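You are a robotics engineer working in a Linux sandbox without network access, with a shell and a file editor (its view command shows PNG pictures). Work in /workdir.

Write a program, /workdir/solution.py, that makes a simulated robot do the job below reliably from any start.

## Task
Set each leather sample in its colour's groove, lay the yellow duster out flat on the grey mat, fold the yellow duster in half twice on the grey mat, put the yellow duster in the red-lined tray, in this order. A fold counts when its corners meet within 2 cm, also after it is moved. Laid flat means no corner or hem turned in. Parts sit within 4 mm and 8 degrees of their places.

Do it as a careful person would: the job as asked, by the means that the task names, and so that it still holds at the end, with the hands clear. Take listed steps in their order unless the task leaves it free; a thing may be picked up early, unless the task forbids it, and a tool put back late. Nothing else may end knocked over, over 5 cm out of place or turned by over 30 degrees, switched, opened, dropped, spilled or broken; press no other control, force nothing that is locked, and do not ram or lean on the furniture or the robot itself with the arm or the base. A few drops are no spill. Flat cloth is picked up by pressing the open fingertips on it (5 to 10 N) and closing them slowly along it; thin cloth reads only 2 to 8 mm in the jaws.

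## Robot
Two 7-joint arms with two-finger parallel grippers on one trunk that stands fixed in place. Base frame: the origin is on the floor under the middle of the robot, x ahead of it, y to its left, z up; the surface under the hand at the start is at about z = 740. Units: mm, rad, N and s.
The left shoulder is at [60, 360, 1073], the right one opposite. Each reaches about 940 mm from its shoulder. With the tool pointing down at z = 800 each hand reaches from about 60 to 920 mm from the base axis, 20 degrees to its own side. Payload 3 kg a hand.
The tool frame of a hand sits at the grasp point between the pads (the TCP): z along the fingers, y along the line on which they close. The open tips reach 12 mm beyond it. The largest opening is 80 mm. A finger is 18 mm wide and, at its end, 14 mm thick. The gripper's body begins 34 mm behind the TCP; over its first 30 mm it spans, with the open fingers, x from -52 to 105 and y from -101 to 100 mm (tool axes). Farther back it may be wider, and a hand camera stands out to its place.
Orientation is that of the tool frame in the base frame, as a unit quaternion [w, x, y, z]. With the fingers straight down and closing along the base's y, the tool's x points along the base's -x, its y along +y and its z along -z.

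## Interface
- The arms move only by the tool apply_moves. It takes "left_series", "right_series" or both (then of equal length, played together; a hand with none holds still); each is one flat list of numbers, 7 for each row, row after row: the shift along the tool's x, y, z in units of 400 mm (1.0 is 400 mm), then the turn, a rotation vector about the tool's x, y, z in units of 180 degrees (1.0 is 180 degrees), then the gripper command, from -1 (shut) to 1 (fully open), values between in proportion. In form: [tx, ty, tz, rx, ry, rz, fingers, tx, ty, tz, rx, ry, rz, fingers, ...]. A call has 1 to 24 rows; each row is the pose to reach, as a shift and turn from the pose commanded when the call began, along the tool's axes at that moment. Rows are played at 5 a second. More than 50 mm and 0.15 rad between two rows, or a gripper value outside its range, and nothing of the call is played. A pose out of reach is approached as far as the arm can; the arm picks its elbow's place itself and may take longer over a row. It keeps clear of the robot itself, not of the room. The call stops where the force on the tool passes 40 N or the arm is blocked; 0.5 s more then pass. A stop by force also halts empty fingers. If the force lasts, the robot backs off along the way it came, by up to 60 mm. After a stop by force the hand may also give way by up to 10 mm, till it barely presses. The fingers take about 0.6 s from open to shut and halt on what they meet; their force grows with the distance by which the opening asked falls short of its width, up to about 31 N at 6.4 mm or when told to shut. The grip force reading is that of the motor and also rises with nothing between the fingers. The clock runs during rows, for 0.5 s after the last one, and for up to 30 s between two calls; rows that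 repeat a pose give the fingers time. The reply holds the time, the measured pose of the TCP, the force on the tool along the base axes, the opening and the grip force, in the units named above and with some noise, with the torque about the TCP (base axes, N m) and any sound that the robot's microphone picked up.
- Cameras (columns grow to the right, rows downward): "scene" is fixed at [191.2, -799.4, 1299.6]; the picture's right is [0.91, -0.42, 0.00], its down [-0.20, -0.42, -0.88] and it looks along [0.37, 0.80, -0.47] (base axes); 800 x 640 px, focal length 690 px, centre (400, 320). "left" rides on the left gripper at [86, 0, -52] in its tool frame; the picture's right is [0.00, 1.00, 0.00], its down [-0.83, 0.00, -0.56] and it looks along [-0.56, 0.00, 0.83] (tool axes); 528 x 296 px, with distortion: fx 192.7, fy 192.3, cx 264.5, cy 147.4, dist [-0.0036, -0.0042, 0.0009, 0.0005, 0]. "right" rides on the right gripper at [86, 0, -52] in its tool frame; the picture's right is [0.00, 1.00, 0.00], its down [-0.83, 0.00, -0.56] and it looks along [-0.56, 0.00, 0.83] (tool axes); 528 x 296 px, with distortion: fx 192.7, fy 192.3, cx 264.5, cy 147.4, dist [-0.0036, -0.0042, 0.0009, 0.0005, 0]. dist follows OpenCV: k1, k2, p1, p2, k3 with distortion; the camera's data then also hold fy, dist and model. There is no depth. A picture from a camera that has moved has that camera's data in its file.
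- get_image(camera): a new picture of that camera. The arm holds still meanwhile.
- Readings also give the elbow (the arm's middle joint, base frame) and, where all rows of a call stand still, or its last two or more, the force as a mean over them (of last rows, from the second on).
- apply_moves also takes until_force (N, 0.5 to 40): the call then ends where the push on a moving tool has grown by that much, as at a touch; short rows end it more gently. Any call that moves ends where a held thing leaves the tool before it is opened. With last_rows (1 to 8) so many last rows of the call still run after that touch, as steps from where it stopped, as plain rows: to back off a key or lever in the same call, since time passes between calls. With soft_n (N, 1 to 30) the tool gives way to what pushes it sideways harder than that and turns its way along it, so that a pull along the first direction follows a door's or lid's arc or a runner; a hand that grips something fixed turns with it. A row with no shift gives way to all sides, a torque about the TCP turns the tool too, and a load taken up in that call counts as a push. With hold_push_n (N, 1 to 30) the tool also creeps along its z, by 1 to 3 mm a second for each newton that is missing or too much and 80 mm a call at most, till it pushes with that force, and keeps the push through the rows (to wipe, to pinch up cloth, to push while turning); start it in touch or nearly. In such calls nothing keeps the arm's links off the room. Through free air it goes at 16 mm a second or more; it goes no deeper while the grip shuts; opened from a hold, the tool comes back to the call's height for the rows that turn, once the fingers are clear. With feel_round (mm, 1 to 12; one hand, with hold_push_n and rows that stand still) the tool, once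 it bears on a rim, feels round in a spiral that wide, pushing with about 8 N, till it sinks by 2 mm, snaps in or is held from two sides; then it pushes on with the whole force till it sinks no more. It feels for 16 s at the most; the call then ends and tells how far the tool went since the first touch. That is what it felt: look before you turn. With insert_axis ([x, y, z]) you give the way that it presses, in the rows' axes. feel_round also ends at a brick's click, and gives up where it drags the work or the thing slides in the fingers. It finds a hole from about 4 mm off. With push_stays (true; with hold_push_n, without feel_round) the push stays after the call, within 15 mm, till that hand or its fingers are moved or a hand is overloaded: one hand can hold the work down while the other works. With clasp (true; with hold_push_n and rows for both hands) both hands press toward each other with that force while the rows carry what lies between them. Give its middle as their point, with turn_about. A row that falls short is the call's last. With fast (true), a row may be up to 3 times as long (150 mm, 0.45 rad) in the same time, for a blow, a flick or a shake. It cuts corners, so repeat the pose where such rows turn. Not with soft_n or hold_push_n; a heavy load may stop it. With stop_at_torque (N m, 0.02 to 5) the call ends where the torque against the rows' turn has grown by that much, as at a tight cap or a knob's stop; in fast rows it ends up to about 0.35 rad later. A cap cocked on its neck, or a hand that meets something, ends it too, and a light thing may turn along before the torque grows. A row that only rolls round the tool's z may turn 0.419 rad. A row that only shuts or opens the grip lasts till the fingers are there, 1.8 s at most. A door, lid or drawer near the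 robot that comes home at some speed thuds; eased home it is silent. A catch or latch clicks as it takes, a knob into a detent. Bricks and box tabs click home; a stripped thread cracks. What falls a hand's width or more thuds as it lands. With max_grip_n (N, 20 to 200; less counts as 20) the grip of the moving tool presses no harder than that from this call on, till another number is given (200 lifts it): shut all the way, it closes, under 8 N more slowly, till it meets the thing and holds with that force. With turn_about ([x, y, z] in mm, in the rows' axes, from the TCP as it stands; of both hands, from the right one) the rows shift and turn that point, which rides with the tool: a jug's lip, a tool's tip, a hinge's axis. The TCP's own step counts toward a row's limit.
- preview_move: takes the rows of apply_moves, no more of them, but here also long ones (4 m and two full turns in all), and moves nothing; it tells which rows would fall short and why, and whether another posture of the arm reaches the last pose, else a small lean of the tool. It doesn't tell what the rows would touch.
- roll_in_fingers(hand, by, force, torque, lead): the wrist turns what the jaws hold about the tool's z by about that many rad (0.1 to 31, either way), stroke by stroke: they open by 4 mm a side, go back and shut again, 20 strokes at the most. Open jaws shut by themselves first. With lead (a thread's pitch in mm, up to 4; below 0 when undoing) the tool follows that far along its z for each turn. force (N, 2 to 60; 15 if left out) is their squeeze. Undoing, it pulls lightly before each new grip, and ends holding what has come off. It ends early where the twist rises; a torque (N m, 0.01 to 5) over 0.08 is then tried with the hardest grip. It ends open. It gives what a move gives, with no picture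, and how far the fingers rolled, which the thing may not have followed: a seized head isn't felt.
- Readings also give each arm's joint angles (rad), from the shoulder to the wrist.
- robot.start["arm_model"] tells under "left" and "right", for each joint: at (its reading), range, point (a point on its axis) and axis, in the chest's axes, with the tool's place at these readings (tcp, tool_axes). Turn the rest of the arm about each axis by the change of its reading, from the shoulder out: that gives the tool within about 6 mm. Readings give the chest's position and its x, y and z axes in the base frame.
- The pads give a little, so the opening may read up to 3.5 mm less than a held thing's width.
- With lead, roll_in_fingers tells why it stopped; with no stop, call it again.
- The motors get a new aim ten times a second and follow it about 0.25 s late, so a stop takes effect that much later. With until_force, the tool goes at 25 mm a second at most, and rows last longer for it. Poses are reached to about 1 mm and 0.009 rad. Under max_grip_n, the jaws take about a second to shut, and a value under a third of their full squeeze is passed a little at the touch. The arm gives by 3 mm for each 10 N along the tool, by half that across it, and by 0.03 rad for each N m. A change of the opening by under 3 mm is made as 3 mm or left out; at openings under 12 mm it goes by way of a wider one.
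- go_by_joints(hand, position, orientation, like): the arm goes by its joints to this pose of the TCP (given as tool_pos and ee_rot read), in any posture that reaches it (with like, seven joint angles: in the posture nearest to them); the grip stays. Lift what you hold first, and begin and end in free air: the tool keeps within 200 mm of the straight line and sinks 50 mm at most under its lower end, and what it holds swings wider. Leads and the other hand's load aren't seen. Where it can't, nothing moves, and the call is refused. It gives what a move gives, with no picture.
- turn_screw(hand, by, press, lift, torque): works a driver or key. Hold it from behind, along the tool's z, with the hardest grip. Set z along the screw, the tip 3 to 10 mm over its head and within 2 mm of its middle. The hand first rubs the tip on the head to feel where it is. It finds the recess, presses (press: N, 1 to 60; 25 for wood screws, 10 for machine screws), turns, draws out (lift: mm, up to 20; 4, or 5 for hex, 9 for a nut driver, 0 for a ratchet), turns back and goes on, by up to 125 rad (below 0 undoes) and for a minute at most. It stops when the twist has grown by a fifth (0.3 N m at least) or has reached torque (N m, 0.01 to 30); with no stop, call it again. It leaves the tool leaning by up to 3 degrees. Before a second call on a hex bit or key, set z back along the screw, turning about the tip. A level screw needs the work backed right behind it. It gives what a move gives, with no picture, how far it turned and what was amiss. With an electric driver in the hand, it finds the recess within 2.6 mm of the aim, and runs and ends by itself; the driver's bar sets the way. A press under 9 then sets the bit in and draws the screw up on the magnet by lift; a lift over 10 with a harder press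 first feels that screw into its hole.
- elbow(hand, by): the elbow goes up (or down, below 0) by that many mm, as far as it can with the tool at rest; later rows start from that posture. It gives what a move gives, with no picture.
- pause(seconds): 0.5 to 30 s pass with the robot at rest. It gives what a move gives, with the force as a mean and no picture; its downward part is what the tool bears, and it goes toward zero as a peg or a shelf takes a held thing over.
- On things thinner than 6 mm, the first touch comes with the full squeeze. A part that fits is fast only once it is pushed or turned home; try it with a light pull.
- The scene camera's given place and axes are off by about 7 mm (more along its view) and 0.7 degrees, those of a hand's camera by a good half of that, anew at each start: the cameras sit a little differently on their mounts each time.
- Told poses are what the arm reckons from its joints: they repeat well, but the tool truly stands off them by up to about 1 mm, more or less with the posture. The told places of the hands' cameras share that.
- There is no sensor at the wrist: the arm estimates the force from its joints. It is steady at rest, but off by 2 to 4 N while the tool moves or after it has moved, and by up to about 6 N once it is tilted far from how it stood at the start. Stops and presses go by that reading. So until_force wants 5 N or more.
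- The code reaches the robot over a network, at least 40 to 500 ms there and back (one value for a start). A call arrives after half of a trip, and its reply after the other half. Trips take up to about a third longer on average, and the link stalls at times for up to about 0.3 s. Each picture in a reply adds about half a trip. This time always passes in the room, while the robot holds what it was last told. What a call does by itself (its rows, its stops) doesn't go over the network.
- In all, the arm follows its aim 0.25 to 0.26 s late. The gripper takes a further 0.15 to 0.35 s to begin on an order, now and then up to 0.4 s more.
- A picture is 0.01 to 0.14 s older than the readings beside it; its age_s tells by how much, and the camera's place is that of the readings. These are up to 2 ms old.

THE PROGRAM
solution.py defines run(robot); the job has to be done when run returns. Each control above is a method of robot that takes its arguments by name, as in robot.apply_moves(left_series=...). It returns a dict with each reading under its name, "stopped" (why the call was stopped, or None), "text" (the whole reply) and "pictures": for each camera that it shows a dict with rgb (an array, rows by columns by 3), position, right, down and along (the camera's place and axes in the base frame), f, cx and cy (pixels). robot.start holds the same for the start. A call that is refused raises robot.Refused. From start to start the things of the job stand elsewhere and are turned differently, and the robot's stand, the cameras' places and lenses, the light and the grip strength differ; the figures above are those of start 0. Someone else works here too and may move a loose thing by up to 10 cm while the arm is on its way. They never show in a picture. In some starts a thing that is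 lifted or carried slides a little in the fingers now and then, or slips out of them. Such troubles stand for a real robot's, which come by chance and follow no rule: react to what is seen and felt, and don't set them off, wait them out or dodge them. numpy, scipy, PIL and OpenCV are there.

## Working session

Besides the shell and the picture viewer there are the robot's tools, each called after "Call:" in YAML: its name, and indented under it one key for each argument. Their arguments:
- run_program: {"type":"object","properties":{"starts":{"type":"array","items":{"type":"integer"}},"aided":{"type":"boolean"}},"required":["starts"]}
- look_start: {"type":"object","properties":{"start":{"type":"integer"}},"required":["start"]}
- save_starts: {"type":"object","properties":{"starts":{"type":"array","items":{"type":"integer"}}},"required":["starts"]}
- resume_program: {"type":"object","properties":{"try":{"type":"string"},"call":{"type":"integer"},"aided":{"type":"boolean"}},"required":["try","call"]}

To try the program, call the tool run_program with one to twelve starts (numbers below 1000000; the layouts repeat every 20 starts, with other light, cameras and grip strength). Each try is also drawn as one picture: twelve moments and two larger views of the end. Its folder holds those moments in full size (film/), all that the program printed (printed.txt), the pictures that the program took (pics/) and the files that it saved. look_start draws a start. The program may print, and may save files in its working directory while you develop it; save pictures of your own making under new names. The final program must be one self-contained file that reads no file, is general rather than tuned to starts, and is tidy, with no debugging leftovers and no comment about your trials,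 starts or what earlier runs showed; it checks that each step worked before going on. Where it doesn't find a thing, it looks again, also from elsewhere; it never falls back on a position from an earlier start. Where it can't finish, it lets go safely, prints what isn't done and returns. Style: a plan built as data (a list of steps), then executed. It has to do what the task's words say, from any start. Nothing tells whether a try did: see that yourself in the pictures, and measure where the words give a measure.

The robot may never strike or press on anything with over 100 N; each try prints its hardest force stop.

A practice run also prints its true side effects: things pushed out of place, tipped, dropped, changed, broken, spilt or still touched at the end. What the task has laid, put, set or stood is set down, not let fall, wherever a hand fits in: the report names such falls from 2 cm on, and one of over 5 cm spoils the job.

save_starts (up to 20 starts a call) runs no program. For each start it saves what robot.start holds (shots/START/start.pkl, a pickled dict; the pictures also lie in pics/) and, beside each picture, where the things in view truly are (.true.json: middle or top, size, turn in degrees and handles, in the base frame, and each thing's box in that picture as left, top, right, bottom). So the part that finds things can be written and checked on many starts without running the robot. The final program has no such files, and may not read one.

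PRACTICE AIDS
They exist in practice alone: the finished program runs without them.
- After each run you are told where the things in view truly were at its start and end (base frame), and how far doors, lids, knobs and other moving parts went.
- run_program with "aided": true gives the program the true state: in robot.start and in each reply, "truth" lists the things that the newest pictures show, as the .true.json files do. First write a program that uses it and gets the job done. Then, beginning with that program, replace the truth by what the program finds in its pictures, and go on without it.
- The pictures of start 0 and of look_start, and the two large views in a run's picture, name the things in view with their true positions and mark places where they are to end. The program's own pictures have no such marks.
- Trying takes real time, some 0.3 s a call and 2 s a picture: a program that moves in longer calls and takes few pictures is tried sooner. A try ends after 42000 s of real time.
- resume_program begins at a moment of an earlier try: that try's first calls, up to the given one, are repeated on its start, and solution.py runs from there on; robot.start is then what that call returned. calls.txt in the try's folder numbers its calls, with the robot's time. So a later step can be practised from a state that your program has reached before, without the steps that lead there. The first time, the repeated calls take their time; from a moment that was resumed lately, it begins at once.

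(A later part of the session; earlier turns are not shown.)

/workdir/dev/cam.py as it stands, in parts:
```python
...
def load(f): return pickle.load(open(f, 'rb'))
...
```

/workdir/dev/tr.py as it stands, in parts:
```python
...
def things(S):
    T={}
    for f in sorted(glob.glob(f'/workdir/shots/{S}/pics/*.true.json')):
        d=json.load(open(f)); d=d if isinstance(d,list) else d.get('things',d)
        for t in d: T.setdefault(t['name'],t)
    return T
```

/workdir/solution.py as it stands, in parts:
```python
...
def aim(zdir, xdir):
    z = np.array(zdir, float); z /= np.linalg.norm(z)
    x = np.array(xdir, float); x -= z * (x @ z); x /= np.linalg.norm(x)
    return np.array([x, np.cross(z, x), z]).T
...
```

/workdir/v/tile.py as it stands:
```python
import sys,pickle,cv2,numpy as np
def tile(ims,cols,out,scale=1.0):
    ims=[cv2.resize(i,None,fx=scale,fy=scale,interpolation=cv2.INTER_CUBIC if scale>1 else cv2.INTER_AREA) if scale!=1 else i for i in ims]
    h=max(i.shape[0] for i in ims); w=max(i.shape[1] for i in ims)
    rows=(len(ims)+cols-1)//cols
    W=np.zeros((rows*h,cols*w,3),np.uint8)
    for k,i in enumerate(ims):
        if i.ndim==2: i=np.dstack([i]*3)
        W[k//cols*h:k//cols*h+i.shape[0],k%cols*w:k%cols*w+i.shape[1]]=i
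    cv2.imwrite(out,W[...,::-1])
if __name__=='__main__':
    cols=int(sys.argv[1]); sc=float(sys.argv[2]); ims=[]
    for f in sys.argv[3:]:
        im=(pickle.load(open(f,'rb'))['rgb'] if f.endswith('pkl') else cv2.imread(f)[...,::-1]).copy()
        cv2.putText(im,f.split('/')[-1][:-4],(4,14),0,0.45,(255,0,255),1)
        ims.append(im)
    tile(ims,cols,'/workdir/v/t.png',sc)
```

View /workdir/start0/pics/000_scene.png

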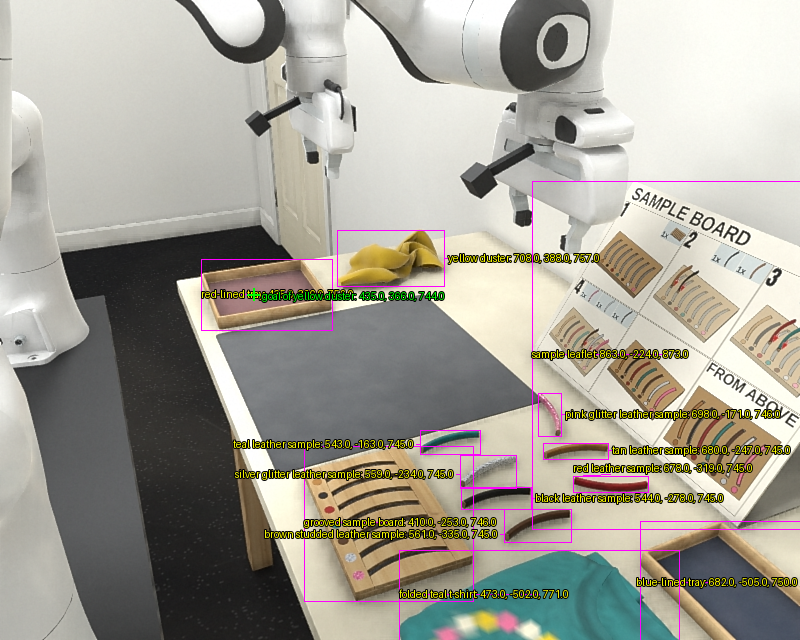

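```bash
cd /workdir; python3 -c "
from dev.tr import things
for k,v in things(0).items(): print(k, {a:b for a,b in v.items() if a not in ('name','box')})
"; for f in 2 3 4 5 6 7 8; do echo "--- e$f"; cat dev/e$f.py; done
```

```text
grooved sample board {'centre': [410.0, -253.0, 746.0], 'size': [196.0, 128.0, 13.0], 'yaw': -92.0, 'tilt': 0, 'foot_top_z': [740.0, 753.0]}
tan leather sample {'centre': [680.0, -247.0, 745.0], 'size': [14.0, 86.0, 10.0], 'yaw': -104.0, 'tilt': 0, 'foot_top_z': [740.0, 750.0]}
black leather sample {'centre': [544.0, -278.0, 745.0], 'size': [14.0, 86.0, 10.0], 'yaw': -98.0, 'tilt': 0, 'foot_top_z': [740.0, 750.0]}
red leather sample {'centre': [678.0, -319.0, 745.0], 'size': [14.0, 86.0, 10.0], 'yaw': 60.0, 'tilt': 0, 'foot_top_z': [740.0, 750.0]}
teal leather sample {'centre': [543.0, -163.0, 745.0], 'size': [14.0, 86.0, 10.0], 'yaw': -90.0, 'tilt': 0, 'foot_top_z': [740.0, 750.0]}
brown studded leather sample {'centre': [561.0, -335.0, 745.0], 'size': [14.0, 86.0, 10.0], 'yaw': -89.0, 'tilt': 0, 'foot_top_z': [740.0, 750.0]}
silver glitter leather sample {'centre': [559.0, -234.0, 745.0], 'size': [14.0, 86.0, 10.0], 'yaw': -80.0, 'tilt': 0, 'foot_top_z': [740.0, 750.0]}
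pink glitter leather sample {'centre': [698.0, -171.0, 746.0], 'size': [14.0, 86.0, 10.0], 'yaw': 162.0, 'tilt': 7, 'foot_top_z': [739.0, 753.0]}
yellow duster {'centre': [708.0, 388.0, 757.0], 'corners': [[576.0, 340.0, 755.0], [794.0, 338.0, 748.0], [816.0, 420.0, 741.0], [640.0, 451.0, 753.0]], 'top_z': 804.0, 'own_corners': [[816.0, 420.0, 741.0], [794.0, 338.0, 748.0], [585.0, 387.0, 741.0], [716.0, 471.0, 742.0]], 'lies_open': 0.27}
grey mat {'top': [517.0, 60.0, 742.0], 'size': [390.0, 390.0], 'yaw': 90.0}
cloth tray {'top': [435.0, 366.0, 744.0], 'size': [190.0, 190.0], 'yaw': -92.0}
sample leaflet {'centre': [863.0, -224.0, 873.0], 'size': [420.0, 193.0, 265.0], 'yaw': -92.0, 'tilt': 0, 'foot_top_z': [740.0, 1005.0]}
red-lined tray {'centre': [435.0, 366.0, 752.0], 'size': [200.0, 200.0, 24.0], 'yaw': -92.0, 'tilt': 0, 'foot_top_z': [740.0, 764.0]}
blue-lined tray {'centre': [682.0, -505.0, 750.0], 'size': [160.0, 110.0, 20.0], 'yaw': -90.0, 'tilt': 0, 'foot_top_z': [740.0, 760.0]}
folded teal t-shirt {'centre': [473.0, -502.0, 771.0], 'size': [215.0, 244.0, 21.0], 'yaw': -89.0, 'tilt': 0, 'foot_top_z': [759.0, 783.0]}
--- e2
def run(robot):
    b = Bot(robot)
    t = dus(b); c = np.array(t['centre'])
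    t0=time.time()
    b.play({'left': [(V(c[0]-30,c[1],900), down(0), 60),(V(c[0]-30,c[1],800),)], 'right':[(V(450,-350,1000),down(0))]})
    b.go('left', (V(c[0]-30,c[1],740),), until_force=6, step=8); b.show('touch'); print(b.last['text'][:200], time.time()-t0)
    b.look('left','b0')
    b.go('left', *[(None,None,g) for g in (50,40,30,20,10,0,0,0)], hold_push_n=6); b.show('closed'); dus(b); print(time.time()-t0)
    b.look('left','b1')
    b.go('left', (V(c[0]-30,c[1],1000),),(V(550,100,1150),), step=25); b.show('lifted'); dus(b); print(time.time()-t0)
    b.look('left','b2'); b.look('scene','b3')
    b.go('right', (V(500,-220,950),aim((0,1,-0.7),(0,0,-1))) ); b.show('look')
    b.look('right','b4'); dus(b)
    print(time.time()-t0)
--- e3
def run(robot):
    b = Bot(robot)
    b.last = robot.pause(seconds=0.5); b.grip={'left':0,'right':80}
    t = dus(b); 
    b.look('right'); b.last = robot.pause(seconds=0.5); t=dus(b)
    c = np.array(t['own_corners']); A = c[np.argmin(c[:,2])]
    R = aim((0.2,1,-0.3),(0,0,1))
    print(robot.preview_move(right_series=b.rows('right',[(A+V(-20,-150,40),R,80)]))['text'])
    b.go('right', (V(520,-260,980),down(45,0)), (V(560,-200,980),down(90,0)), (A+V(-20,-150,60),R)); b.show()
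    b.look('right','c0')
    b.go('right', (A+V(-10,-60,30),R)); b.look('right','c1'); t=dus(b)
    c = np.array(t['own_corners']); A = c[np.argmin(c[:,2])]
    b.go('right', (A+V(0,5,20),R), step=20); b.look('right','c2')
    b.go('right', (None,None,0),(None,None,0),(None,None,0)); b.look('right','c3'); b.show(); dus(b)
    b.go('left', (None,None,80),(None,None,80),(None,None,80),(V(500,330,1150),)); dus(b)
    b.play({'right':[(V(560,0,1230),aim((0.2,1,-3),(0,1,1)))]}); b.show(); dus(b)
    b.go('left', (V(500,330,1000),aim((0,-1,-0.7),(0,0,-1))))
    b.look('left','c4'); b.look('scene','c5'); b.look('right','c6'); dus(b); b.show()
--- e4
def run(robot):
    b = Bot(robot); sync(b); t0=time.time()
    b.look('left'); sync(b)
    b.go('left', (V(580,-80,1060),), (V(580,190,800),), (V(580,250,790),), step=30)
    b.play({'left':[(None,None,80),(None,None,80),(V(560,330,950),)], 'right':[(None,),(None,),view((540,60,MAT),400,0)]})
    b.look('right','d0'); sync(b); c = corners(b)
    A = c[np.argmin(c[:,1])]; print(time.time()-t0)
    b.go('right', view(A+V(0,30,0),170,90)); b.look('right','d1')
    pinch(b, {'right': (A+V(0,22,0), down(90))}); b.look('right','d2'); corners(b); print(time.time()-t0)
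    b.go('right', (b.pos('right')+V(0,0,40),), (V(540,100,1200),), step=35); b.look('right','d3');  corners(b)
    b.go('left', (V(520,400,1000),aim((0,-1,-0.7),(0,0,-1))))
    b.look('left','d4'); corners(b)
    b.play({'left': [(V(450,400,1050),down(0))], 'right':[(V(580,200,1180),)]})
    b.go('right', (V(580,-180,800),), (V(580,-230,780),), step=30); corners(b)
    b.go('left', view((540,60,MAT),400,0)); b.look('left','d5'); sync(b); corners(b); b.show(); print(time.time()-t0)
--- e5
def shut(b, sides, n=2, push=7, to=0):
    paths = {}
    for s in sides:
        p, R, g = b.pos(s), b.rot(s), b.grip[s]
        paths[s] = [(p, R, g + (to - g) * min(1, (i + 1) / n)) for i in range(n)]
    b.play(paths, hold_push_n=push)
def run(robot):
    b = Bot(robot); sync(b); t0=time.time()
    b.look('left'); sync(b); c = corners(b); C = c[3]
    e1 = V(-0.6,-0.8,0); e2 = V(0.8,-0.6,0)
    pinch(b, {'left': (C+55*e1+20*e2, down(-90))}, opening=35); b.look('left','e0')
    b.last = robot.pause(seconds=0.5); b.show()
    L = np.linalg.norm(b.pos('left')-b.pos('right')); print('L', L)
    b.play({'left':[(b.pos('left')+V(0,0,40),),(V(640,60+140,1000),)], 'right':[(b.pos('right')+V(0,20,20),),(V(640,60-140,1000),)]}); b.show(); corners(b)
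    for d in (300,315,330,345):
        b.play({'left':[(V(640,60+d/2,1000),)]*3, 'right':[(V(640,60-d/2,1000),)]*3}); print(d, b.force('left'), b.force('right'), b.width('left'), b.width('right'), corners(b))
        b.look('left',f'e1_{d}')
    d=330
    b.play({s:[(V(640,60+k*d/2,970),),(V(450,60+k*d/2,785),),(V(420,60+k*d/2,765),)] for s,k in (('left',1),('right',-1))}, step=25); corners(b)
    b.play({'left':[(None,None,50),(b.pos('left')+V(0,0,60),),view((520,60,MAT),400,0)+(80,)], 'right':[(None,None,50),(b.pos('right')+V(0,0,60),),(V(480,-330,950),None,80)]})
    b.look('left','e2'); sync(b); corners(b); b.show(); print(time.time()-t0)
--- e6
def run(robot):
    b = Bot(robot); sync(b); t0=time.time()
    b.look('left'); sync(b); c = corners(b)
    e, n = edge_pinch(b, c[1], c[0], c[3]); b.look('left','f0'); b.look('right','f1')
    D = np.linalg.norm(b.pos('left')-b.pos('right')); print('D', D)
    up = {s:(b.pos(s)+V(0,0,100),None,None) for s in ('left','right')}
    both(b, up, pair(400,60,1020,D), step=30); corners(b); b.look('left','f2'); b.look('right','f3'); b.look('scene','f4')
    both(b, pair(350,60,1005,D), pair(590,60,775,D), pair(636,60,765,D), pair(636,60,757,D), step=25); corners(b); b.look('left','f5')
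    both(b, pair(636,60,757,D,35), pair(636,60,757,D,35)); b.look('left','f6'); corners(b)
    overview(b,'f7'); print(time.time()-t0)
--- e7
def run(robot):
    b = Bot(robot); sync(b); t0=time.time()
    b.look('left'); sync(b); c = corners(b)
    out = unit(unit(flat(c[0]-c[1]))+unit(flat(c[0]-c[3])))
    b.play({'left':[(None,None,50),(b.pos('left')+V(0,0,70),), (c[0]+V(0,0,80), down(-135))]})
    pinch(b, {'left': (c[0]-24*out, down(yaw_for('left',out)))}, opening=46, n=2); b.look('left','f0')
    D = np.linalg.norm(b.pos('left')-b.pos('right')); print('D', D)
    def pr(x,z,g=None): 
        return {'left': (V(x, 60+D/2, z), down(-135), g), 'right': (V(x, 60-D/2, z), down(135), g)}
    up = {s:(b.pos(s)+V(0,0,100),None,None) for s in ('left','right')}
    both(b, up, pr(400,1030), step=30); corners(b); b.look('left','f2'); b.look('right','f3'); b.look('scene','f4')
    both(b, pr(350,1015), pr(590,775), pr(636,765), pr(636,757), step=25); corners(b); b.look('left','f5')
    both(b, pr(636,757,45), pr(636,757,45)); b.look('left','f6'); corners(b)
    overview(b,'f7'); print(time.time()-t0)
--- e8
def trial(b, s, P, e, n, a, d, opening, tag, push=7, nn=2, lean=0):
    # e: along the edge toward the other corner, n: into the cloth
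    R = Rot.from_rotvec(np.cross(n, V(0,0,1))*math.radians(lean)).as_matrix() @ down(yaw_for(s, -e))
    p = flat(P) + a*e + d*n
    b.go(s, (p+V(0,0,MAT+60), R, opening), (p+V(0,0,MAT+19),))
    b.go(s, (p+V(0,0,MAT+7), R), until_force=5, step=4)
    q = b.pos(s)
    b.go(s, *[(q, R, x) for x in [opening] + list(np.linspace(opening, 0, nn + 1)[1:])], hold_push_n=push)
    print(tag, (a,d,opening,push,lean), b.last['time_s'], b.pos(s), b.force(s), 'w', b.width(s), b.last[s+'_grasp_force']); q=b.pos(s)
    b.look(s, tag+'a')
    b.go(s, (q+V(0,0,40)+n*5,R)); b.look(s, tag+'b'); print('   w', b.width(s)); corners(b)
    b.go(s, (q+V(0,0,8)-n*8,R),(q+V(0,0,2)-n*8,R),(None,None,opening),(q+V(0,0,50)-n*8,R)); b.look(s, tag+'c'); return corners(b)
def run(robot):
    b = Bot(robot); sync(b); t0=time.time()
    b.look('left'); sync(b); c = corners(b)
    e = unit(flat(c[3]-c[2])); n = V(e[1],-e[0],0)
    b.play({'left':[(V(420,260,850),down(-90))], 'right':[(V(420,-200,850),down(90))]})
    c = trial(b,'left',c[3],-e,n,20,10,40,'g0')
    c = trial(b,'right',c[2],e,n,20,26,36,'g1')
    c = trial(b,'left',c[3],-e,n,80,20,50,'g2')
    b.go('left',(V(420,260,850),))
    c = trial(b,'right',c[2],e,n,80,4,40,'g3')
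    overview(b,'g4'); print(time.time()-t0)
```

```bash
mkdir -p /workdir/src && cd /workdir && python3 - <<'E'
import pickle,numpy as np
from scipy.spatial.transform import Rotation as Rot
for S in (0,1,2,3,7,13):
    d=pickle.load(open(f'shots/{S}/start.pkl','rb'))
    for s in ('left','right'):
        p=d['pictures'][s]; w,x,y,z=d[s+'_ee_rot']; R=Rot.from_quat([x,y,z,w]).as_matrix()
        print(S,s,d[s+'_tool_pos'],d[s+'_ee_rot'],np.round(R.T@(np.array(p['position'])-d[s+'_tool_pos']),1),np.round(R.T@p['along'],3),p['f'],p['cx'],p['cy'],p['rgb'].shape)
print({k:v for k,v in p.items() if k!='rgb'})
from dev.tr import things
for S in range(20):
    T=things(S); print(S,[ (T[k].get('top') or T[k].get('centre'))[:2]+[T[k].get('yaw')] if k in T else None for k in ('grey mat','grooved sample board','red-lined tray','yellow duster')])
E
```

```text
0 left [507.9, 206.0, 1023.8] [-0.001, 0.0, 1.0, 0.0] [ 87.    0.  -51.2] [-0.562  0.     0.827] 192.7 264.5 147.4 (296, 528, 3)
0 right [647.7, -181.4, 1026.2] [0.0, 0.0, 1.0, 0.0] [ 86.8   0.3 -52.5] [-0.562  0.     0.827] 192.7 264.5 147.4 (296, 528, 3)
1 left [533.3, 244.0, 1033.8] [0.001, 0.0, 1.0, 0.0] [ 86.7   0.2 -51.3] [-0.563 -0.     0.826] 192.7 264.5 147.4 (296, 528, 3)
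1 right [668.5, -183.8, 979.6] [0.0, 0.0, 1.0, 0.0] [ 86.5  -0.2 -52.3] [-0.564 -0.     0.826] 192.7 264.5 147.4 (296, 528, 3)
2 left [541.2, 248.6, 1085.7] [0.0, -0.001, 1.0, 0.0] [ 87.1   0.3 -51. ] [-0.562 -0.001  0.827] 192.7 264.5 147.4 (296, 528, 3)
2 right [574.9, -299.6, 1025.0] [0.0, -0.001, 1.0, 0.0] [ 84.6   0.5 -49.2] [-0.562 -0.001  0.827] 192.7 264.5 147.4 (296, 528, 3)
3 left [476.9, 193.3, 1053.3] [0.001, 0.0, 1.0, -0.001] [ 86.7  -0.3 -51.4] [-0.562 -0.     0.827] 192.7 264.5 147.4 (296, 528, 3)
3 right [633.1, -291.1, 1061.0] [0.0, -0.001, 1.0, 0.0] [ 86.5   0.5 -52.3] [-0.563 -0.002  0.827] 192.7 264.5 147.4 (296, 528, 3)
7 left [625.2, 221.5, 1041.5] [-0.001, 0.0, 1.0, 0.001] [ 86.9  -0.3 -51.1] [-0.564 -0.001  0.826] 192.7 264.5 147.4 (296, 528, 3)
7 right [624.8, -282.8, 1081.2] [0.0, -0.001, 1.0, 0.0] [ 86.4   0.3 -52.2] [-0.563 -0.001  0.826] 192.7 264.5 147.4 (296, 528, 3)
13 left [633.2, 218.8, 1086.0] [0.0, 0.0, 1.0, 0.0] [ 87.1   0.  -50.9] [-0.561  0.     0.828] 192.7 264.5 147.4 (296, 528, 3)
13 right [472.1, -285.6, 1083.4] [0.0, 0.0, 1.0, 0.0] [ 86.7   0.  -52.3] [-0.562  0.     0.827] 192.7 264.5 147.4 (296, 528, 3)
{'position': array([ 385.4, -285.6, 1135.7]), 'right': array([3.e-04, 1.e+00, 1.e-04]), 'down': array([ 8.274e-01, -2.000e-04,  5.616e-01]), 'along': array([ 0.5616, -0.    , -0.8274]), 'f': 192.7, 'cx': 264.5, 'cy': 147.4, 'fy': 192.3, 'dist': array([-0.0036, -0.0042,  0.0009,  0.0005,  0.    ]), 'model': 'radial', 'age_s': 0.04}
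0 [[517.0, 60.0, 90.0], [410.0, -253.0, -92.0], [435.0, 366.0, -92.0], [708.0, 388.0, None]]
1 [[567.0, 60.0, 90.0], [433.0, -259.0, -90.0], [470.0, 390.0, -90.0], [765.0, 397.0, None]]
2 [[517.0, 10.0, 90.0], [391.0, -242.0, -99.0], [435.0, 311.0, -92.0], [717.0, 316.0, None]]
3 [[567.0, 10.0, 90.0], [460.0, -303.0, -86.0], [484.0, 319.0, -88.0], [758.0, 339.0, None]]
4 [[517.0, -140.0, 90.0], [403.0, -454.0, -87.0], [435.0, 183.0, -90.0], [703.0, 198.0, None]]
5 [[567.0, 10.0, 90.0], [435.0, -215.0, 81.0], [486.0, 311.0, -88.0], [758.0, 369.0, None]]
6 [[467.0, -90.0, 90.0], [345.0, -317.0, -80.0], [387.0, 206.0, -91.0], [638.0, 241.0, None]]
7 [[467.0, 10.0, 90.0], [370.0, -308.0, -90.0], [377.0, 334.0, -91.0], [630.0, 337.0, None]]
8 [[617.0, 10.0, 90.0], [512.0, -200.0, 109.0], [532.0, 339.0, -91.0], [827.0, 297.0, None]]
9 [[467.0, 10.0, 90.0], [339.0, -302.0, -90.0], [387.0, 308.0, -91.0], [642.0, 346.0, None]]
10 [[467.0, 10.0, 90.0], [372.0, -301.0, -89.0], [368.0, 325.0, -90.0], [636.0, 323.0, None]]
11 [[517.0, -40.0, 90.0], [393.0, -356.0, -93.0], [418.0, 291.0, -90.0], [680.0, 304.0, None]]
12 [[467.0, 60.0, 90.0], [358.0, -151.0, 107.0], [373.0, 380.0, -86.0], [670.0, 343.0, None]]
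13 [[467.0, -40.0, 90.0], [350.0, -280.0, 75.0], [369.0, 273.0, -94.0], [657.0, 306.0, None]]
14 [[567.0, -90.0, 90.0], [437.0, -406.0, -86.0], [478.0, 209.0, -91.0], [769.0, 220.0, None]]
15 [[567.0, -90.0, 90.0], [483.0, -407.0, -92.0], [480.0, 243.0, -90.0], [734.0, 233.0, None]]
16 [[567.0, -40.0, 90.0], [436.0, -349.0, -99.0], [476.0, 278.0, -97.0], [737.0, 269.0, None]]
17 [[567.0, 10.0, 90.0], [455.0, -207.0, 109.0], [481.0, 327.0, -85.0], [738.0, 325.0, None]]
18 [[567.0, -40.0, 90.0], [447.0, -352.0, -90.0], [477.0, 287.0, -89.0], [737.0, 257.0, None]]
19 [[517.0, 60.0, 90.0], [427.0, -250.0, -98.0], [439.0, 370.0, -90.0], [675.0, 364.0, None]]
```

```bash
cd /workdir/src && cat > core.py <<'E'
"""Sets the leather samples in their grooves, then spreads, folds and puts away the duster.

Lengths are in mm and angles in degrees, in the robot's base frame, unless a comment says otherwise.
"""
import math
from collections import namedtuple

import cv2
import numpy as np
from scipy import ndimage, optimize
from scipy.spatial.transform import Rotation

SIDES = ("left", "right")
TIP = 12.3                                  # the fingertips reach this far beyond the TCP
CAMERA_AT = np.array([86.5, 0.0, -52.0])    # a hand camera's place in the tool frame
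FINGERS_DOWN = np.diag([-1.0, 1.0, -1.0])
LOWEST_YAW = {"left": -225.0, "right": -135.0}


class Hitch(Exception):
    """A move or a check has failed; the step may be attempted again."""


# ---------------------------------------------------------------- geometry

def vec(*parts):
    return np.array(parts, float)


def unit(v):
    return np.asarray(v, float) / np.linalg.norm(v)


def length(v):
    return float(np.linalg.norm(v))


def at(point, z):
    return vec(point[0], point[1], z)


def heading(angle):
    return vec(math.cos(math.radians(angle)), math.sin(math.radians(angle)))


def bearing(v):
    return math.degrees(math.atan2(v[1], v[0]))


def leftward(v):
    return vec(-v[1], v[0])


def wrap(angle, period=360.0):
    return (angle + period / 2) % period - period / 2


def placed(points, pose):
    """Points of a thing's own frame in the outer frame, given its pose (x, y, yaw)."""
    points = np.array(points, float)
    ahead = heading(pose[2])
    points[..., :2] = points[..., :1] * ahead + points[..., 1:2] * leftward(ahead) + pose[:2]
    return points


def local(points, pose):
    """Points of the outer frame in the frame of a thing with the pose (x, y, yaw)."""
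    ahead = heading(pose[2])
    return (np.asarray(points, float)[..., :2] - pose[:2]) @ np.array([ahead, leftward(ahead)]).T


def attitude(turn):
    """The tool's axes for (yaw, pitch, roll); at zero the fingers point down and the camera is on the robot's side."""
    return Rotation.from_euler("ZYX", turn, degrees=True).as_matrix() @ FINGERS_DOWN


def yaw_facing(side, direction):
    """The yaw, within the arm's range, at which the hand's camera looks along the direction."""
    return (bearing(direction) - LOWEST_YAW[side]) % 360 + LOWEST_YAW[side]


To = namedtuple("To", "pos turn grip", defaults=(None, None, None))


def vantage(target, distance, yaw, pitch=23.0, grip=None):
    """The hand's pose that has the target in the middle of the free part of its camera's picture."""
    axes = attitude((yaw, pitch, 0.0))
    sight = axes @ vec(-math.sin(math.radians(23)), 0.0, math.cos(math.radians(23)))
    return To(target - distance * sight - axes @ CAMERA_AT, (yaw, pitch, 0.0), grip)


# ---------------------------------------------------------------- cameras

class View:
    """A picture with its camera's geometry; mount corrects the camera's told place and axes."""

    FINGER_ROW = 200

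    def __init__(self, picture, mount=np.zeros(6)):
        self.picture = picture
        self.rgb = np.asarray(picture["rgb"])
        u, _, vt = np.linalg.svd(np.array([picture["right"], picture["down"], picture["along"]], float))
        told = u @ vt
        self.axes = Rotation.from_rotvec(mount[3:], degrees=True).as_matrix() @ told
        self.eye = np.array(picture["position"], float) + mount[:3] @ told
        self.focal = vec(picture["f"], picture.get("fy", picture["f"]))
        self.middle = vec(picture["cx"], picture["cy"])
        self.dist = np.array(picture.get("dist", np.zeros(5)), float)

    def project(self, points):
        seen = (np.asarray(points, float) - self.eye) @ self.axes.T
        depth = np.maximum(seen[..., 2], 1e-3)
        x, y = seen[..., 0] / depth, seen[..., 1] / depth
        k1, k2, p1, p2, k3 = self.dist
        r2 = np.minimum(x * x + y * y, 3.0)
        gain = 1 + r2 * (k1 + r2 * (k2 + r2 * k3))
        bent = np.stack([x * gain + 2 * p1 * x * y + p2 * (r2 + 2 * x * x),
                         y * gain + 2 * p2 * x * y + p1 * (r2 + 2 * y * y)], -1)
        return bent * self.focal + self.middle

    def on_level(self, pixels, z):
        """Where the rays through the pixels meet the level z."""
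        matrix = np.array([[self.focal[0], 0, self.middle[0]], [0, self.focal[1], self.middle[1]], [0, 0, 1]])
        flat = cv2.undistortPoints(np.asarray(pixels, float).reshape(-1, 1, 2), matrix, self.dist).reshape(-1, 2)
        rays = np.c_[flat, np.ones(len(flat))] @ self.axes
        return self.eye + rays * (z - self.eye[2]) / rays[:, 2:]

    def shows(self, pixels):
        """Which pixels lie in the picture and clear of the hand's own fingers."""
        rows, columns = self.rgb.shape[:2]
        u, v = pixels[..., 0], pixels[..., 1]
        return (u > 2) & (u < columns - 3) & (v > 2) & (v < self.FINGER_ROW)

    def colours(self, pixels):
        """The picture's colours at an array (rows, columns, 2) of pixels."""
        grid = pixels.astype(np.float32)
        return cv2.remap(self.rgb.astype(np.float32), grid[..., 0], grid[..., 1], cv2.INTER_LINEAR,
                         borderMode=cv2.BORDER_REPLICATE)


# ---------------------------------------------------------------- arms

class Arms:
    """Plays waypoints on one or both arms and keeps their latest readings."""

    def __init__(self, robot):
        self.robot = robot
        self.reading = robot.start
        self.grip = {side: self.width(side) if self.width(side) > 12 else 0.0 for side in SIDES}
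        self.mount = {side: np.zeros(6) for side in SIDES}
        self.yaw = {side: 0.0 for side in SIDES}
        for side in SIDES:
            self.yaw[side] = yaw_facing(side, heading(self.turn(side)[0]))

    def pos(self, side):
        return np.array(self.reading[side + "_tool_pos"], float)

    def axes(self, side):
        w, x, y, z = self.reading[side + "_ee_rot"]
        return Rotation.from_quat([x, y, z, w]).as_matrix()

    def turn(self, side):
        turn = Rotation.from_matrix(self.axes(side) @ FINGERS_DOWN).as_euler("ZYX", degrees=True)
        turn[0] = self.yaw[side] + wrap(turn[0] - self.yaw[side])
        return turn

    def width(self, side):
        return self.reading[side + "_gripper_width"]

    def look(self, side):
        return View(self.robot.get_image(camera=side)["pictures"][side], self.mount[side])

    def wait(self, seconds=0.5):
        self.reading = self.robot.pause(seconds=seconds)

    def _states(self, ways, step):
        """Cuts the waypoints into rows of (x, y, z, yaw, pitch, roll, grip), equally many for each hand."""
        now = {side: np.r_[self.pos(side), self.turn(side), self.grip[side]] for side in ways}
        states = {side: [] for side in ways}
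        for i in range(max(map(len, ways.values()))):
            aims, count = {}, 1
            for side, way in ways.items():
                aims[side] = aim = now[side].copy()
                for part, value in zip((slice(0, 3), slice(3, 6), slice(6, 7)), way[min(i, len(way) - 1)]):
                    if value is not None:
                        aim[part] = value
                change = aim - now[side]
                count = max(count, math.ceil(length(change[:3]) / step), math.ceil(length(change[3:6]) / 7.5))
            for side in ways:
                states[side] += list(np.linspace(now[side], aims[side], count + 1)[1:])
            now = aims
        return states

    def _series(self, side, states):
        origin, axes = self.pos(side), self.axes(side)
        series = []
        for state in states:
            series += list((state[:3] - origin) @ axes / 400)
            series += list(Rotation.from_matrix(axes.T @ attitude(state[3:6])).as_rotvec() / math.pi)
            series.append(np.clip(state[6] / 40 - 1, -1, 1))
        return [float(number) for number in series]

    def move(self, ways, step=40.0, **options):
        """Plays {side: [To, ...]}. Tells whether a touch that was asked for ended it; any other stop is a Hitch."""
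        states = self._states(ways, step)
        count = max(map(len, states.values()))
        per_call = math.ceil(count / math.ceil(count / 22))
        for first in range(0, count, per_call):
            part = {side: states[side][first:first + per_call] for side in ways}
            series = {side + "_series": self._series(side, part[side]) for side in ways}
            try:
                self.reading = self.robot.apply_moves(**series, **options)
            except self.robot.Refused as refusal:
                raise Hitch(f"a move was refused: {refusal}") from refusal
            stopped = self.reading["stopped"]
            for side in ways:
                self.yaw[side] = part[side][-1][3]
                self.grip[side] = self.width(side) if stopped and self.width(side) > 12 else part[side][-1][6]
            if stopped and "as much as was asked" in stopped:
                return True
            if stopped:
                raise Hitch(stopped)
        return False

    def go(self, side, *way, **options):
        return self.move({side: way}, **options)

    def touch(self, side, spot, turn, lowest, highest):
        """Lowers the TCP over the spot till the hand feels a touch below highest, or reaches lowest."""
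        for _ in range(4):
            self.go(side, To(at(spot, lowest), turn), step=2.0, until_force=5)
            if self.pos(side)[2] < highest:
                break
        return self.pos(side)
E
cat > debug.py <<'E'


# ---------------------------------------------------------------- DEBUG
import pickle, sys, time as _time
_T0 = _time.time()
_look, _move = Arms.look, Arms.move
DBG = {'n': 0, 'truth': {}, 'tag': None}
def _note(r):
    for t in (r.get('truth') or []): DBG['truth'][t['name']] = t
def look(self, side, tag=None):
    r = self.robot.get_image(camera=side); _note(r)
    p = r['pictures'][side]; d = dict(p)
    d['reading'] = {k: v for k, v in self.reading.items() if k not in ('pictures', 'text', 'truth')}
    d['truth'] = r.get('truth'); d['mount'] = self.mount[side]; d['side'] = side; d['grip'] = self.grip[side]
    name = '%03d_%s_%s' % (DBG['n'], side[0], tag or sys._getframe(1).f_code.co_name); DBG['n'] += 1
    pickle.dump(d, open(name + '.pkl', 'wb'))
    v = View(p, self.mount[side]); v.name = name
    return v
def move(self, ways, *a, **k):
    try:
        return _move(self, ways, *a, **k)
    except Hitch as e:
        f = sys._getframe(1); st = []
        while f and len(st) < 4: st.append(f'{f.f_code.co_name}:{f.f_lineno}'); f = f.f_back
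        print('STOP', self.reading['time_s'], st, str(e)[:110]); raise
    finally:
        _note(self.reading)
Arms.look, Arms.move = look, move
def T(name):
    for k, t in DBG['truth'].items():
        if k.startswith(name): return t
E
cat > x1.py <<'E'
def run(robot):
    a = Arms(robot); _note(robot.start)
    park = {'left': To(vec(400, 450, 1020), (0, 0, 0)), 'right': To(vec(400, -450, 1020), (0, 0, 0))}
    a.move({'left': [vantage(vec(560, 250, 740), 430, 0, grip=80)], 'right': [vantage(vec(560, -250, 740), 430, 0, grip=80)]})
    a.look('left', 'survey'); a.look('right', 'survey')
    C = vec(*T('grey mat')['top'])
    for s, o, k in (('left', 'right', -1), ('right', 'left', 1)):
        a.move({o: [park[o]], s: [To()]})
        for yaw, d, off, pitch in ((0, 400, (0, 0), 23), (90, 300, (0, 60), 23), (170, 230, (-110, -110), 23), (90, 170, (-110, -130), 5), (0, 170, (-120, 120), 5)):
            a.go(s, vantage(C + vec(off[0], k * off[1], 0), d, k * yaw, pitch)); a.look(s, 'cal')
        p = C + vec(-60, 60 * k, 0)
        a.go(s, To(at(p, 790), (0, 0, 0), 44), To(at(p, 762))); print(s, a.touch(s, p, (0, 0, 0), 748, 759), a.reading['time_s'], _time.time() - _T0)
        a.go(s, To(at(p, 900), None, 80))
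        if s == 'left':
            H = vec(*T('yellow')['centre']); Tr = vec(*T('cloth tray')['top'])
            a.go(s, vantage(H, 300, 0)); a.look(s, 'heap')
            a.go(s, vantage(H, 250, -90)); a.look(s, 'heap')
            a.go(s, vantage(Tr, 280, 0)); a.look(s, 'tray')
            a.go(s, park[s])
    for x in (-90, 130):
        a.go('right', vantage(at(C + vec(x, -290, 0), 740), 280, 0, 15)); a.look('right', 'area')
    B = T('grooved'); yaw = wrap(B['yaw'] + 90, 180)
    for d, p in ((220, 23), (160, 0)):
        a.go('right', vantage(at(B['centre'], 753), d, yaw, p)); a.look('right', 'board')
    for n in ('tan', 'black', 'red l', 'teal', 'brown', 'silver', 'pink'):
        t = T(n); yaw = wrap(t['yaw'] + 90, 180); P = vec(*t['centre'])
        lean = 20.0 if P[0] > C[0] + 140 else 0
        a.go('right', To(at(P - vec(lean * 2, 0, 0), 850), (yaw, 0, 0), 24)); a.look('right', n[:3])
    print(a.reading['time_s'], _time.time() - _T0)
E
cat > build.sh <<'E'
#!/bin/bash
cd /workdir/src; cat "$@" > ../solution.py; python3 -m py_compile ../solution.py && echo built
E
chmod +x build.sh; ./build.sh core.py debug.py x1.py
```

```text
built
```

Call:
run_program:
  starts: [0,6,13,17]
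  aided: true

```text
start 0: the program ran to its end; ended at 85 s after 60 calls; force stops 0; side effects: none; picture: runs/031_start0/film.png
truly, at the start (base frame, mm): grooved sample board middle [410.0, -253.0, 746.0], turned -92.0 degrees; tan leather sample middle [680.0, -247.0, 745.0], turned -104.0 degrees; black leather sample middle [544.0, -278.0, 745.0], turned -98.0 degrees; red leather sample middle [678.0, -319.0, 745.0], turned 60.0 degrees; teal leather sample middle [543.0, -163.0, 745.0], turned -90.0 degrees; brown studded leather sample middle [561.0, -335.0, 745.0], turned -89.0 degrees; silver glitter leather sample middle [559.0, -234.0, 745.0], turned -80.0 degrees; pink glitter leather sample middle [698.0, -171.0, 746.0], turned 162.0 degrees; yellow duster middle [708.0, 388.0, 757.0], its own corners [[816.0, 420.0, 741.0], [794.0, 338.0, 748.0], [585.0, 387.0, 741.0], [716.0, 471.0, 742.0]], 27% lying open; grey mat top [517.0, 60.0, 742.0], turned 90.0 degrees; cloth tray top [435.0, 366.0, 744.0], turned -92.0 degrees; sample leaflet middle [863.0, -224.0, 873.0], turned -92.0 degrees; red-lined tray middle [435.0, 366.0, 752.0], turned -92.0 degrees; blue-lined tray middle [682.0, -505.0, 750.0], turned -90.0 degrees; folded teal t-shirt middle [473.0, -502.0, 771.0], turned -89.0 degrees
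truly, at the end (base frame, mm): grooved sample board middle [410.0, -253.0, 746.0], turned -92.0 degrees; tan leather sample middle [680.0, -247.0, 745.0], turned -104.0 degrees; black leather sample middle [544.0, -278.0, 745.0], turned -98.0 degrees; red leather sample middle [678.0, -319.0, 745.0], turned 60.0 degrees; teal leather sample middle [543.0, -163.0, 745.0], turned -90.0 degrees; brown studded leather sample middle [561.0, -335.0, 745.0], turned -89.0 degrees; silver glitter leather sample middle [559.0, -234.0, 745.0], turned -80.0 degrees; pink glitter leather sample middle [698.0, -171.0, 746.0], turned 162.0 degrees; yellow duster middle [708.0, 388.0, 757.0], its own corners [[816.0, 420.0, 741.0], [794.0, 338.0, 748.0], [585.0, 387.0, 741.0], [716.0, 471.0, 742.0]], 27% lying open; grey mat top [517.0, 60.0, 742.0], turned 90.0 degrees; cloth tray top [435.0, 366.0, 744.0], turned -92.0 degrees; sample leaflet middle [863.0, -224.0, 873.0], turned -92.0 degrees; red-lined tray middle [435.0, 366.0, 752.0], turned -92.0 degrees; blue-lined tray middle [682.0, -505.0, 750.0], turned -90.0 degrees; folded teal t-shirt middle [473.0, -502.0, 771.0], turned -89.0 degrees
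left [457.8   0.  754.1] 22.3 14.181286334991455
right [456.2 120.6 754.2] 59.2 36.078409910202026
84.3 52.95663905143738

start 6: the program ran to its end; ended at 102 s after 60 calls; force stops 0; side effects: none; picture: runs/031_start6/film.png
truly, at the start (base frame, mm): grooved sample board middle [345.0, -317.0, 748.0], turned -80.0 degrees; tan leather sample middle [697.0, -302.0, 745.0], turned 176.0 degrees; black leather sample middle [543.0, -418.0, 745.0], turned -80.0 degrees; red leather sample middle [642.0, -485.0, 745.0], turned -106.0 degrees; teal leather sample middle [505.0, -327.0, 745.0], turned -99.0 degrees; brown studded leather sample middle [439.0, -485.0, 745.0], turned -79.0 degrees; silver glitter leather sample middle [499.0, -376.0, 745.0], turned -85.0 degrees; pink glitter leather sample middle [604.0, -336.0, 745.0], turned -35.0 degrees; yellow duster middle [638.0, 241.0, 757.0], its own corners [[724.0, 275.0, 741.0], [723.0, 190.0, 741.0], [563.0, 280.0, 741.0], [645.0, 333.0, 741.0]], 22% lying open; grey mat top [467.0, -90.0, 742.0], turned 90.0 degrees; cloth tray top [387.0, 206.0, 744.0], turned -91.0 degrees; red-lined tray middle [387.0, 206.0, 752.0], turned -91.0 degrees; sample leaflet middle [816.0, -305.0, 873.0], turned -90.0 degrees
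truly, at the end (base frame, mm): grooved sample board middle [345.0, -317.0, 748.0], turned -80.0 degrees; tan leather sample middle [697.0, -302.0, 745.0], turned 176.0 degrees; black leather sample middle [543.0, -418.0, 745.0], turned -80.0 degrees; red leather sample middle [642.0, -485.0, 745.0], turned -106.0 degrees; teal leather sample middle [505.0, -327.0, 745.0], turned -99.0 degrees; brown studded leather sample middle [439.0, -485.0, 745.0], turned -79.0 degrees; silver glitter leather sample middle [499.0, -376.0, 745.0], turned -85.0 degrees; pink glitter leather sample middle [604.0, -336.0, 745.0], turned -35.0 degrees; yellow duster middle [638.0, 241.0, 757.0], its own corners [[724.0, 275.0, 741.0], [723.0, 190.0, 741.0], [563.0, 280.0, 741.0], [645.0, 333.0, 741.0]], 22% lying open; grey mat top [467.0, -90.0, 742.0], turned 90.0 degrees; cloth tray top [387.0, 206.0, 744.0], turned -91.0 degrees; sample leaflet middle [816.0, -305.0, 873.0], turned -90.0 degrees; blue-lined tray middle [632.0, -655.0, 750.0], turned -90.0 degrees; red-lined tray middle [387.0, 206.0, 752.0], turned -91.0 degrees; folded teal t-shirt middle [426.0, -648.0, 750.0], turned -91.0 degrees; folded teal t-shirt middle [423.0, -652.0, 771.0], turned -89.0 degrees
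left [ 406.4 -150.4  754.5] 28.0 16.596422910690308
right [406.9 -29.8 753.9] 68.5 39.828564167022705
101.1 61.13430428504944

start 13: the program ran to its end; ended at 84 s after 60 calls; force stops 0; side effects: none; picture: runs/031_start13/film.png
truly, at the start (base frame, mm): grooved sample board middle [350.0, -280.0, 748.0], turned 75.0 degrees; tan leather sample middle [614.0, -340.0, 745.0], turned -93.0 degrees; black leather sample middle [512.0, -381.0, 745.0], turned -87.0 degrees; red leather sample middle [638.0, -387.0, 745.0], turned -76.0 degrees; teal leather sample middle [519.0, -248.0, 747.0], turned 5.0 degrees; brown studded leather sample middle [637.0, -441.0, 745.0], turned -74.0 degrees; silver glitter leather sample middle [499.0, -322.0, 745.0], turned -89.0 degrees; pink glitter leather sample middle [606.0, -272.0, 745.0], turned 128.0 degrees; yellow duster middle [657.0, 306.0, 757.0], its own corners [[749.0, 354.0, 741.0], [752.0, 270.0, 741.0], [562.0, 304.0, 742.0], [643.0, 391.0, 741.0]], 26% lying open; grey mat top [467.0, -40.0, 742.0], turned 90.0 degrees; cloth tray top [369.0, 273.0, 744.0], turned -94.0 degrees; sample leaflet middle [813.0, -261.0, 873.0], turned -88.0 degrees; red-lined tray middle [369.0, 273.0, 752.0], turned -94.0 degrees; folded teal t-shirt middle [423.0, -602.0, 771.0], turned -89.0 degrees
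truly, at the end (base frame, mm): grooved sample board middle [350.0, -280.0, 748.0], turned 75.0 degrees; tan leather sample middle [614.0, -340.0, 745.0], turned -93.0 degrees; black leather sample middle [512.0, -381.0, 745.0], turned -87.0 degrees; red leather sample middle [638.0, -387.0, 745.0], turned -76.0 degrees; teal leather sample middle [519.0, -248.0, 747.0], turned 5.0 degrees; brown studded leather sample middle [637.0, -441.0, 745.0], turned -74.0 degrees; silver glitter leather sample middle [499.0, -322.0, 745.0], turned -89.0 degrees; pink glitter leather sample middle [606.0, -272.0, 745.0], turned 128.0 degrees; yellow duster middle [657.0, 306.0, 757.0], its own corners [[749.0, 354.0, 741.0], [752.0, 270.0, 741.0], [562.0, 304.0, 742.0], [643.0, 391.0, 741.0]], 26% lying open; grey mat top [467.0, -40.0, 742.0], turned 90.0 degrees; cloth tray top [369.0, 273.0, 744.0], turned -94.0 degrees; sample leaflet middle [813.0, -261.0, 873.0], turned -88.0 degrees; red-lined tray middle [369.0, 273.0, 752.0], turned -94.0 degrees; blue-lined tray middle [632.0, -605.0, 750.0], turned -90.0 degrees; folded teal t-shirt middle [426.0, -598.0, 750.0], turned -91.0 degrees; folded teal t-shirt middle [423.0, -602.0, 771.0], turned -89.0 degrees
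left [ 407.3 -100.1  754.2] 24.4 15.607899904251099
right [406.4  20.4 754.4] 56.5 35.36407446861267
83.7 53.70435547828674

start 17: the program ran to its end; ended at 108 s after 60 calls; force stops 0; side effects: none; picture: runs/031_start17/film.png
truly, at the start (base frame, mm): grooved sample board middle [455.0, -207.0, 748.0], turned 109.0 degrees; tan leather sample middle [721.0, -305.0, 745.0], turned -86.0 degrees; black leather sample middle [648.0, -363.0, 745.0], turned 3.0 degrees; red leather sample middle [727.0, -351.0, 745.0], turned -96.0 degrees; teal leather sample middle [716.0, -422.0, 745.0], turned -35.0 degrees; brown studded leather sample middle [557.0, -373.0, 745.0], turned -47.0 degrees; silver glitter leather sample middle [623.0, -258.0, 745.0], turned -69.0 degrees; pink glitter leather sample middle [785.0, -119.0, 745.0], turned 3.0 degrees; yellow duster middle [738.0, 325.0, 758.0], its own corners [[808.0, 362.0, 741.0], [824.0, 292.0, 745.0], [664.0, 362.0, 741.0], [753.0, 414.0, 741.0]], 22% lying open; grey mat top [567.0, 10.0, 742.0], turned 90.0 degrees; cloth tray top [481.0, 327.0, 744.0], turned -85.0 degrees; red-lined tray middle [481.0, 327.0, 752.0], turned -85.0 degrees; folded teal t-shirt middle [523.0, -552.0, 771.0], turned -89.0 degrees; folded teal t-shirt middle [526.0, -548.0, 750.0], turned -91.0 degrees
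truly, at the end (base frame, mm): grooved sample board middle [455.0, -207.0, 748.0], turned 109.0 degrees; tan leather sample middle [721.0, -305.0, 745.0], turned -86.0 degrees; black leather sample middle [648.0, -363.0, 745.0], turned 3.0 degrees; red leather sample middle [727.0, -351.0, 745.0], turned -96.0 degrees; teal leather sample middle [716.0, -422.0, 745.0], turned -35.0 degrees; brown studded leather sample middle [557.0, -373.0, 745.0], turned -47.0 degrees; silver glitter leather sample middle [623.0, -258.0, 745.0], turned -69.0 degrees; pink glitter leather sample middle [785.0, -119.0, 745.0], turned 3.0 degrees; yellow duster middle [738.0, 325.0, 758.0], its own corners [[808.0, 362.0, 741.0], [824.0, 292.0, 745.0], [664.0, 362.0, 741.0], [753.0, 414.0, 741.0]], 22% lying open; grey mat top [567.0, 10.0, 742.0], turned 90.0 degrees; cloth tray top [481.0, 327.0, 744.0], turned -85.0 degrees; sample leaflet middle [925.0, -190.0, 873.0], turned -89.0 degrees; red-lined tray middle [481.0, 327.0, 752.0], turned -85.0 degrees; blue-lined tray middle [732.0, -555.0, 750.0], turned -90.0 degrees
left [506.7 -50.  753.9] 28.3 17.0231990814209
right [507.1  69.3 754. ] 70.1 41.54006385803223
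107.1 65.27196979522705
```

```bash
cd /workdir; ls runs/031_start0/ | head -50; cd v; python3 tile.py 3 1 ../runs/031_start13/00[0-9]*.pkl ../runs/031_start13/01[0-4]*.pkl
```

```text
000_l_survey.pkl
001_r_survey.pkl
002_l_cal.pkl
003_l_cal.pkl
004_l_cal.pkl
005_l_cal.pkl
006_l_cal.pkl
007_l_heap.pkl
008_l_heap.pkl
009_l_tray.pkl
010_r_cal.pkl
011_r_cal.pkl
012_r_cal.pkl
013_r_cal.pkl
014_r_cal.pkl
015_r_area.pkl
016_r_area.pkl
017_r_board.pkl
018_r_board.pkl
019_r_tan.pkl
020_r_bla.pkl
021_r_red.pkl
022_r_tea.pkl
023_r_bro.pkl
024_r_sil.pkl
025_r_pin.pkl
calls.txt
film
film.png
pics
printed.txt
solution.py
```

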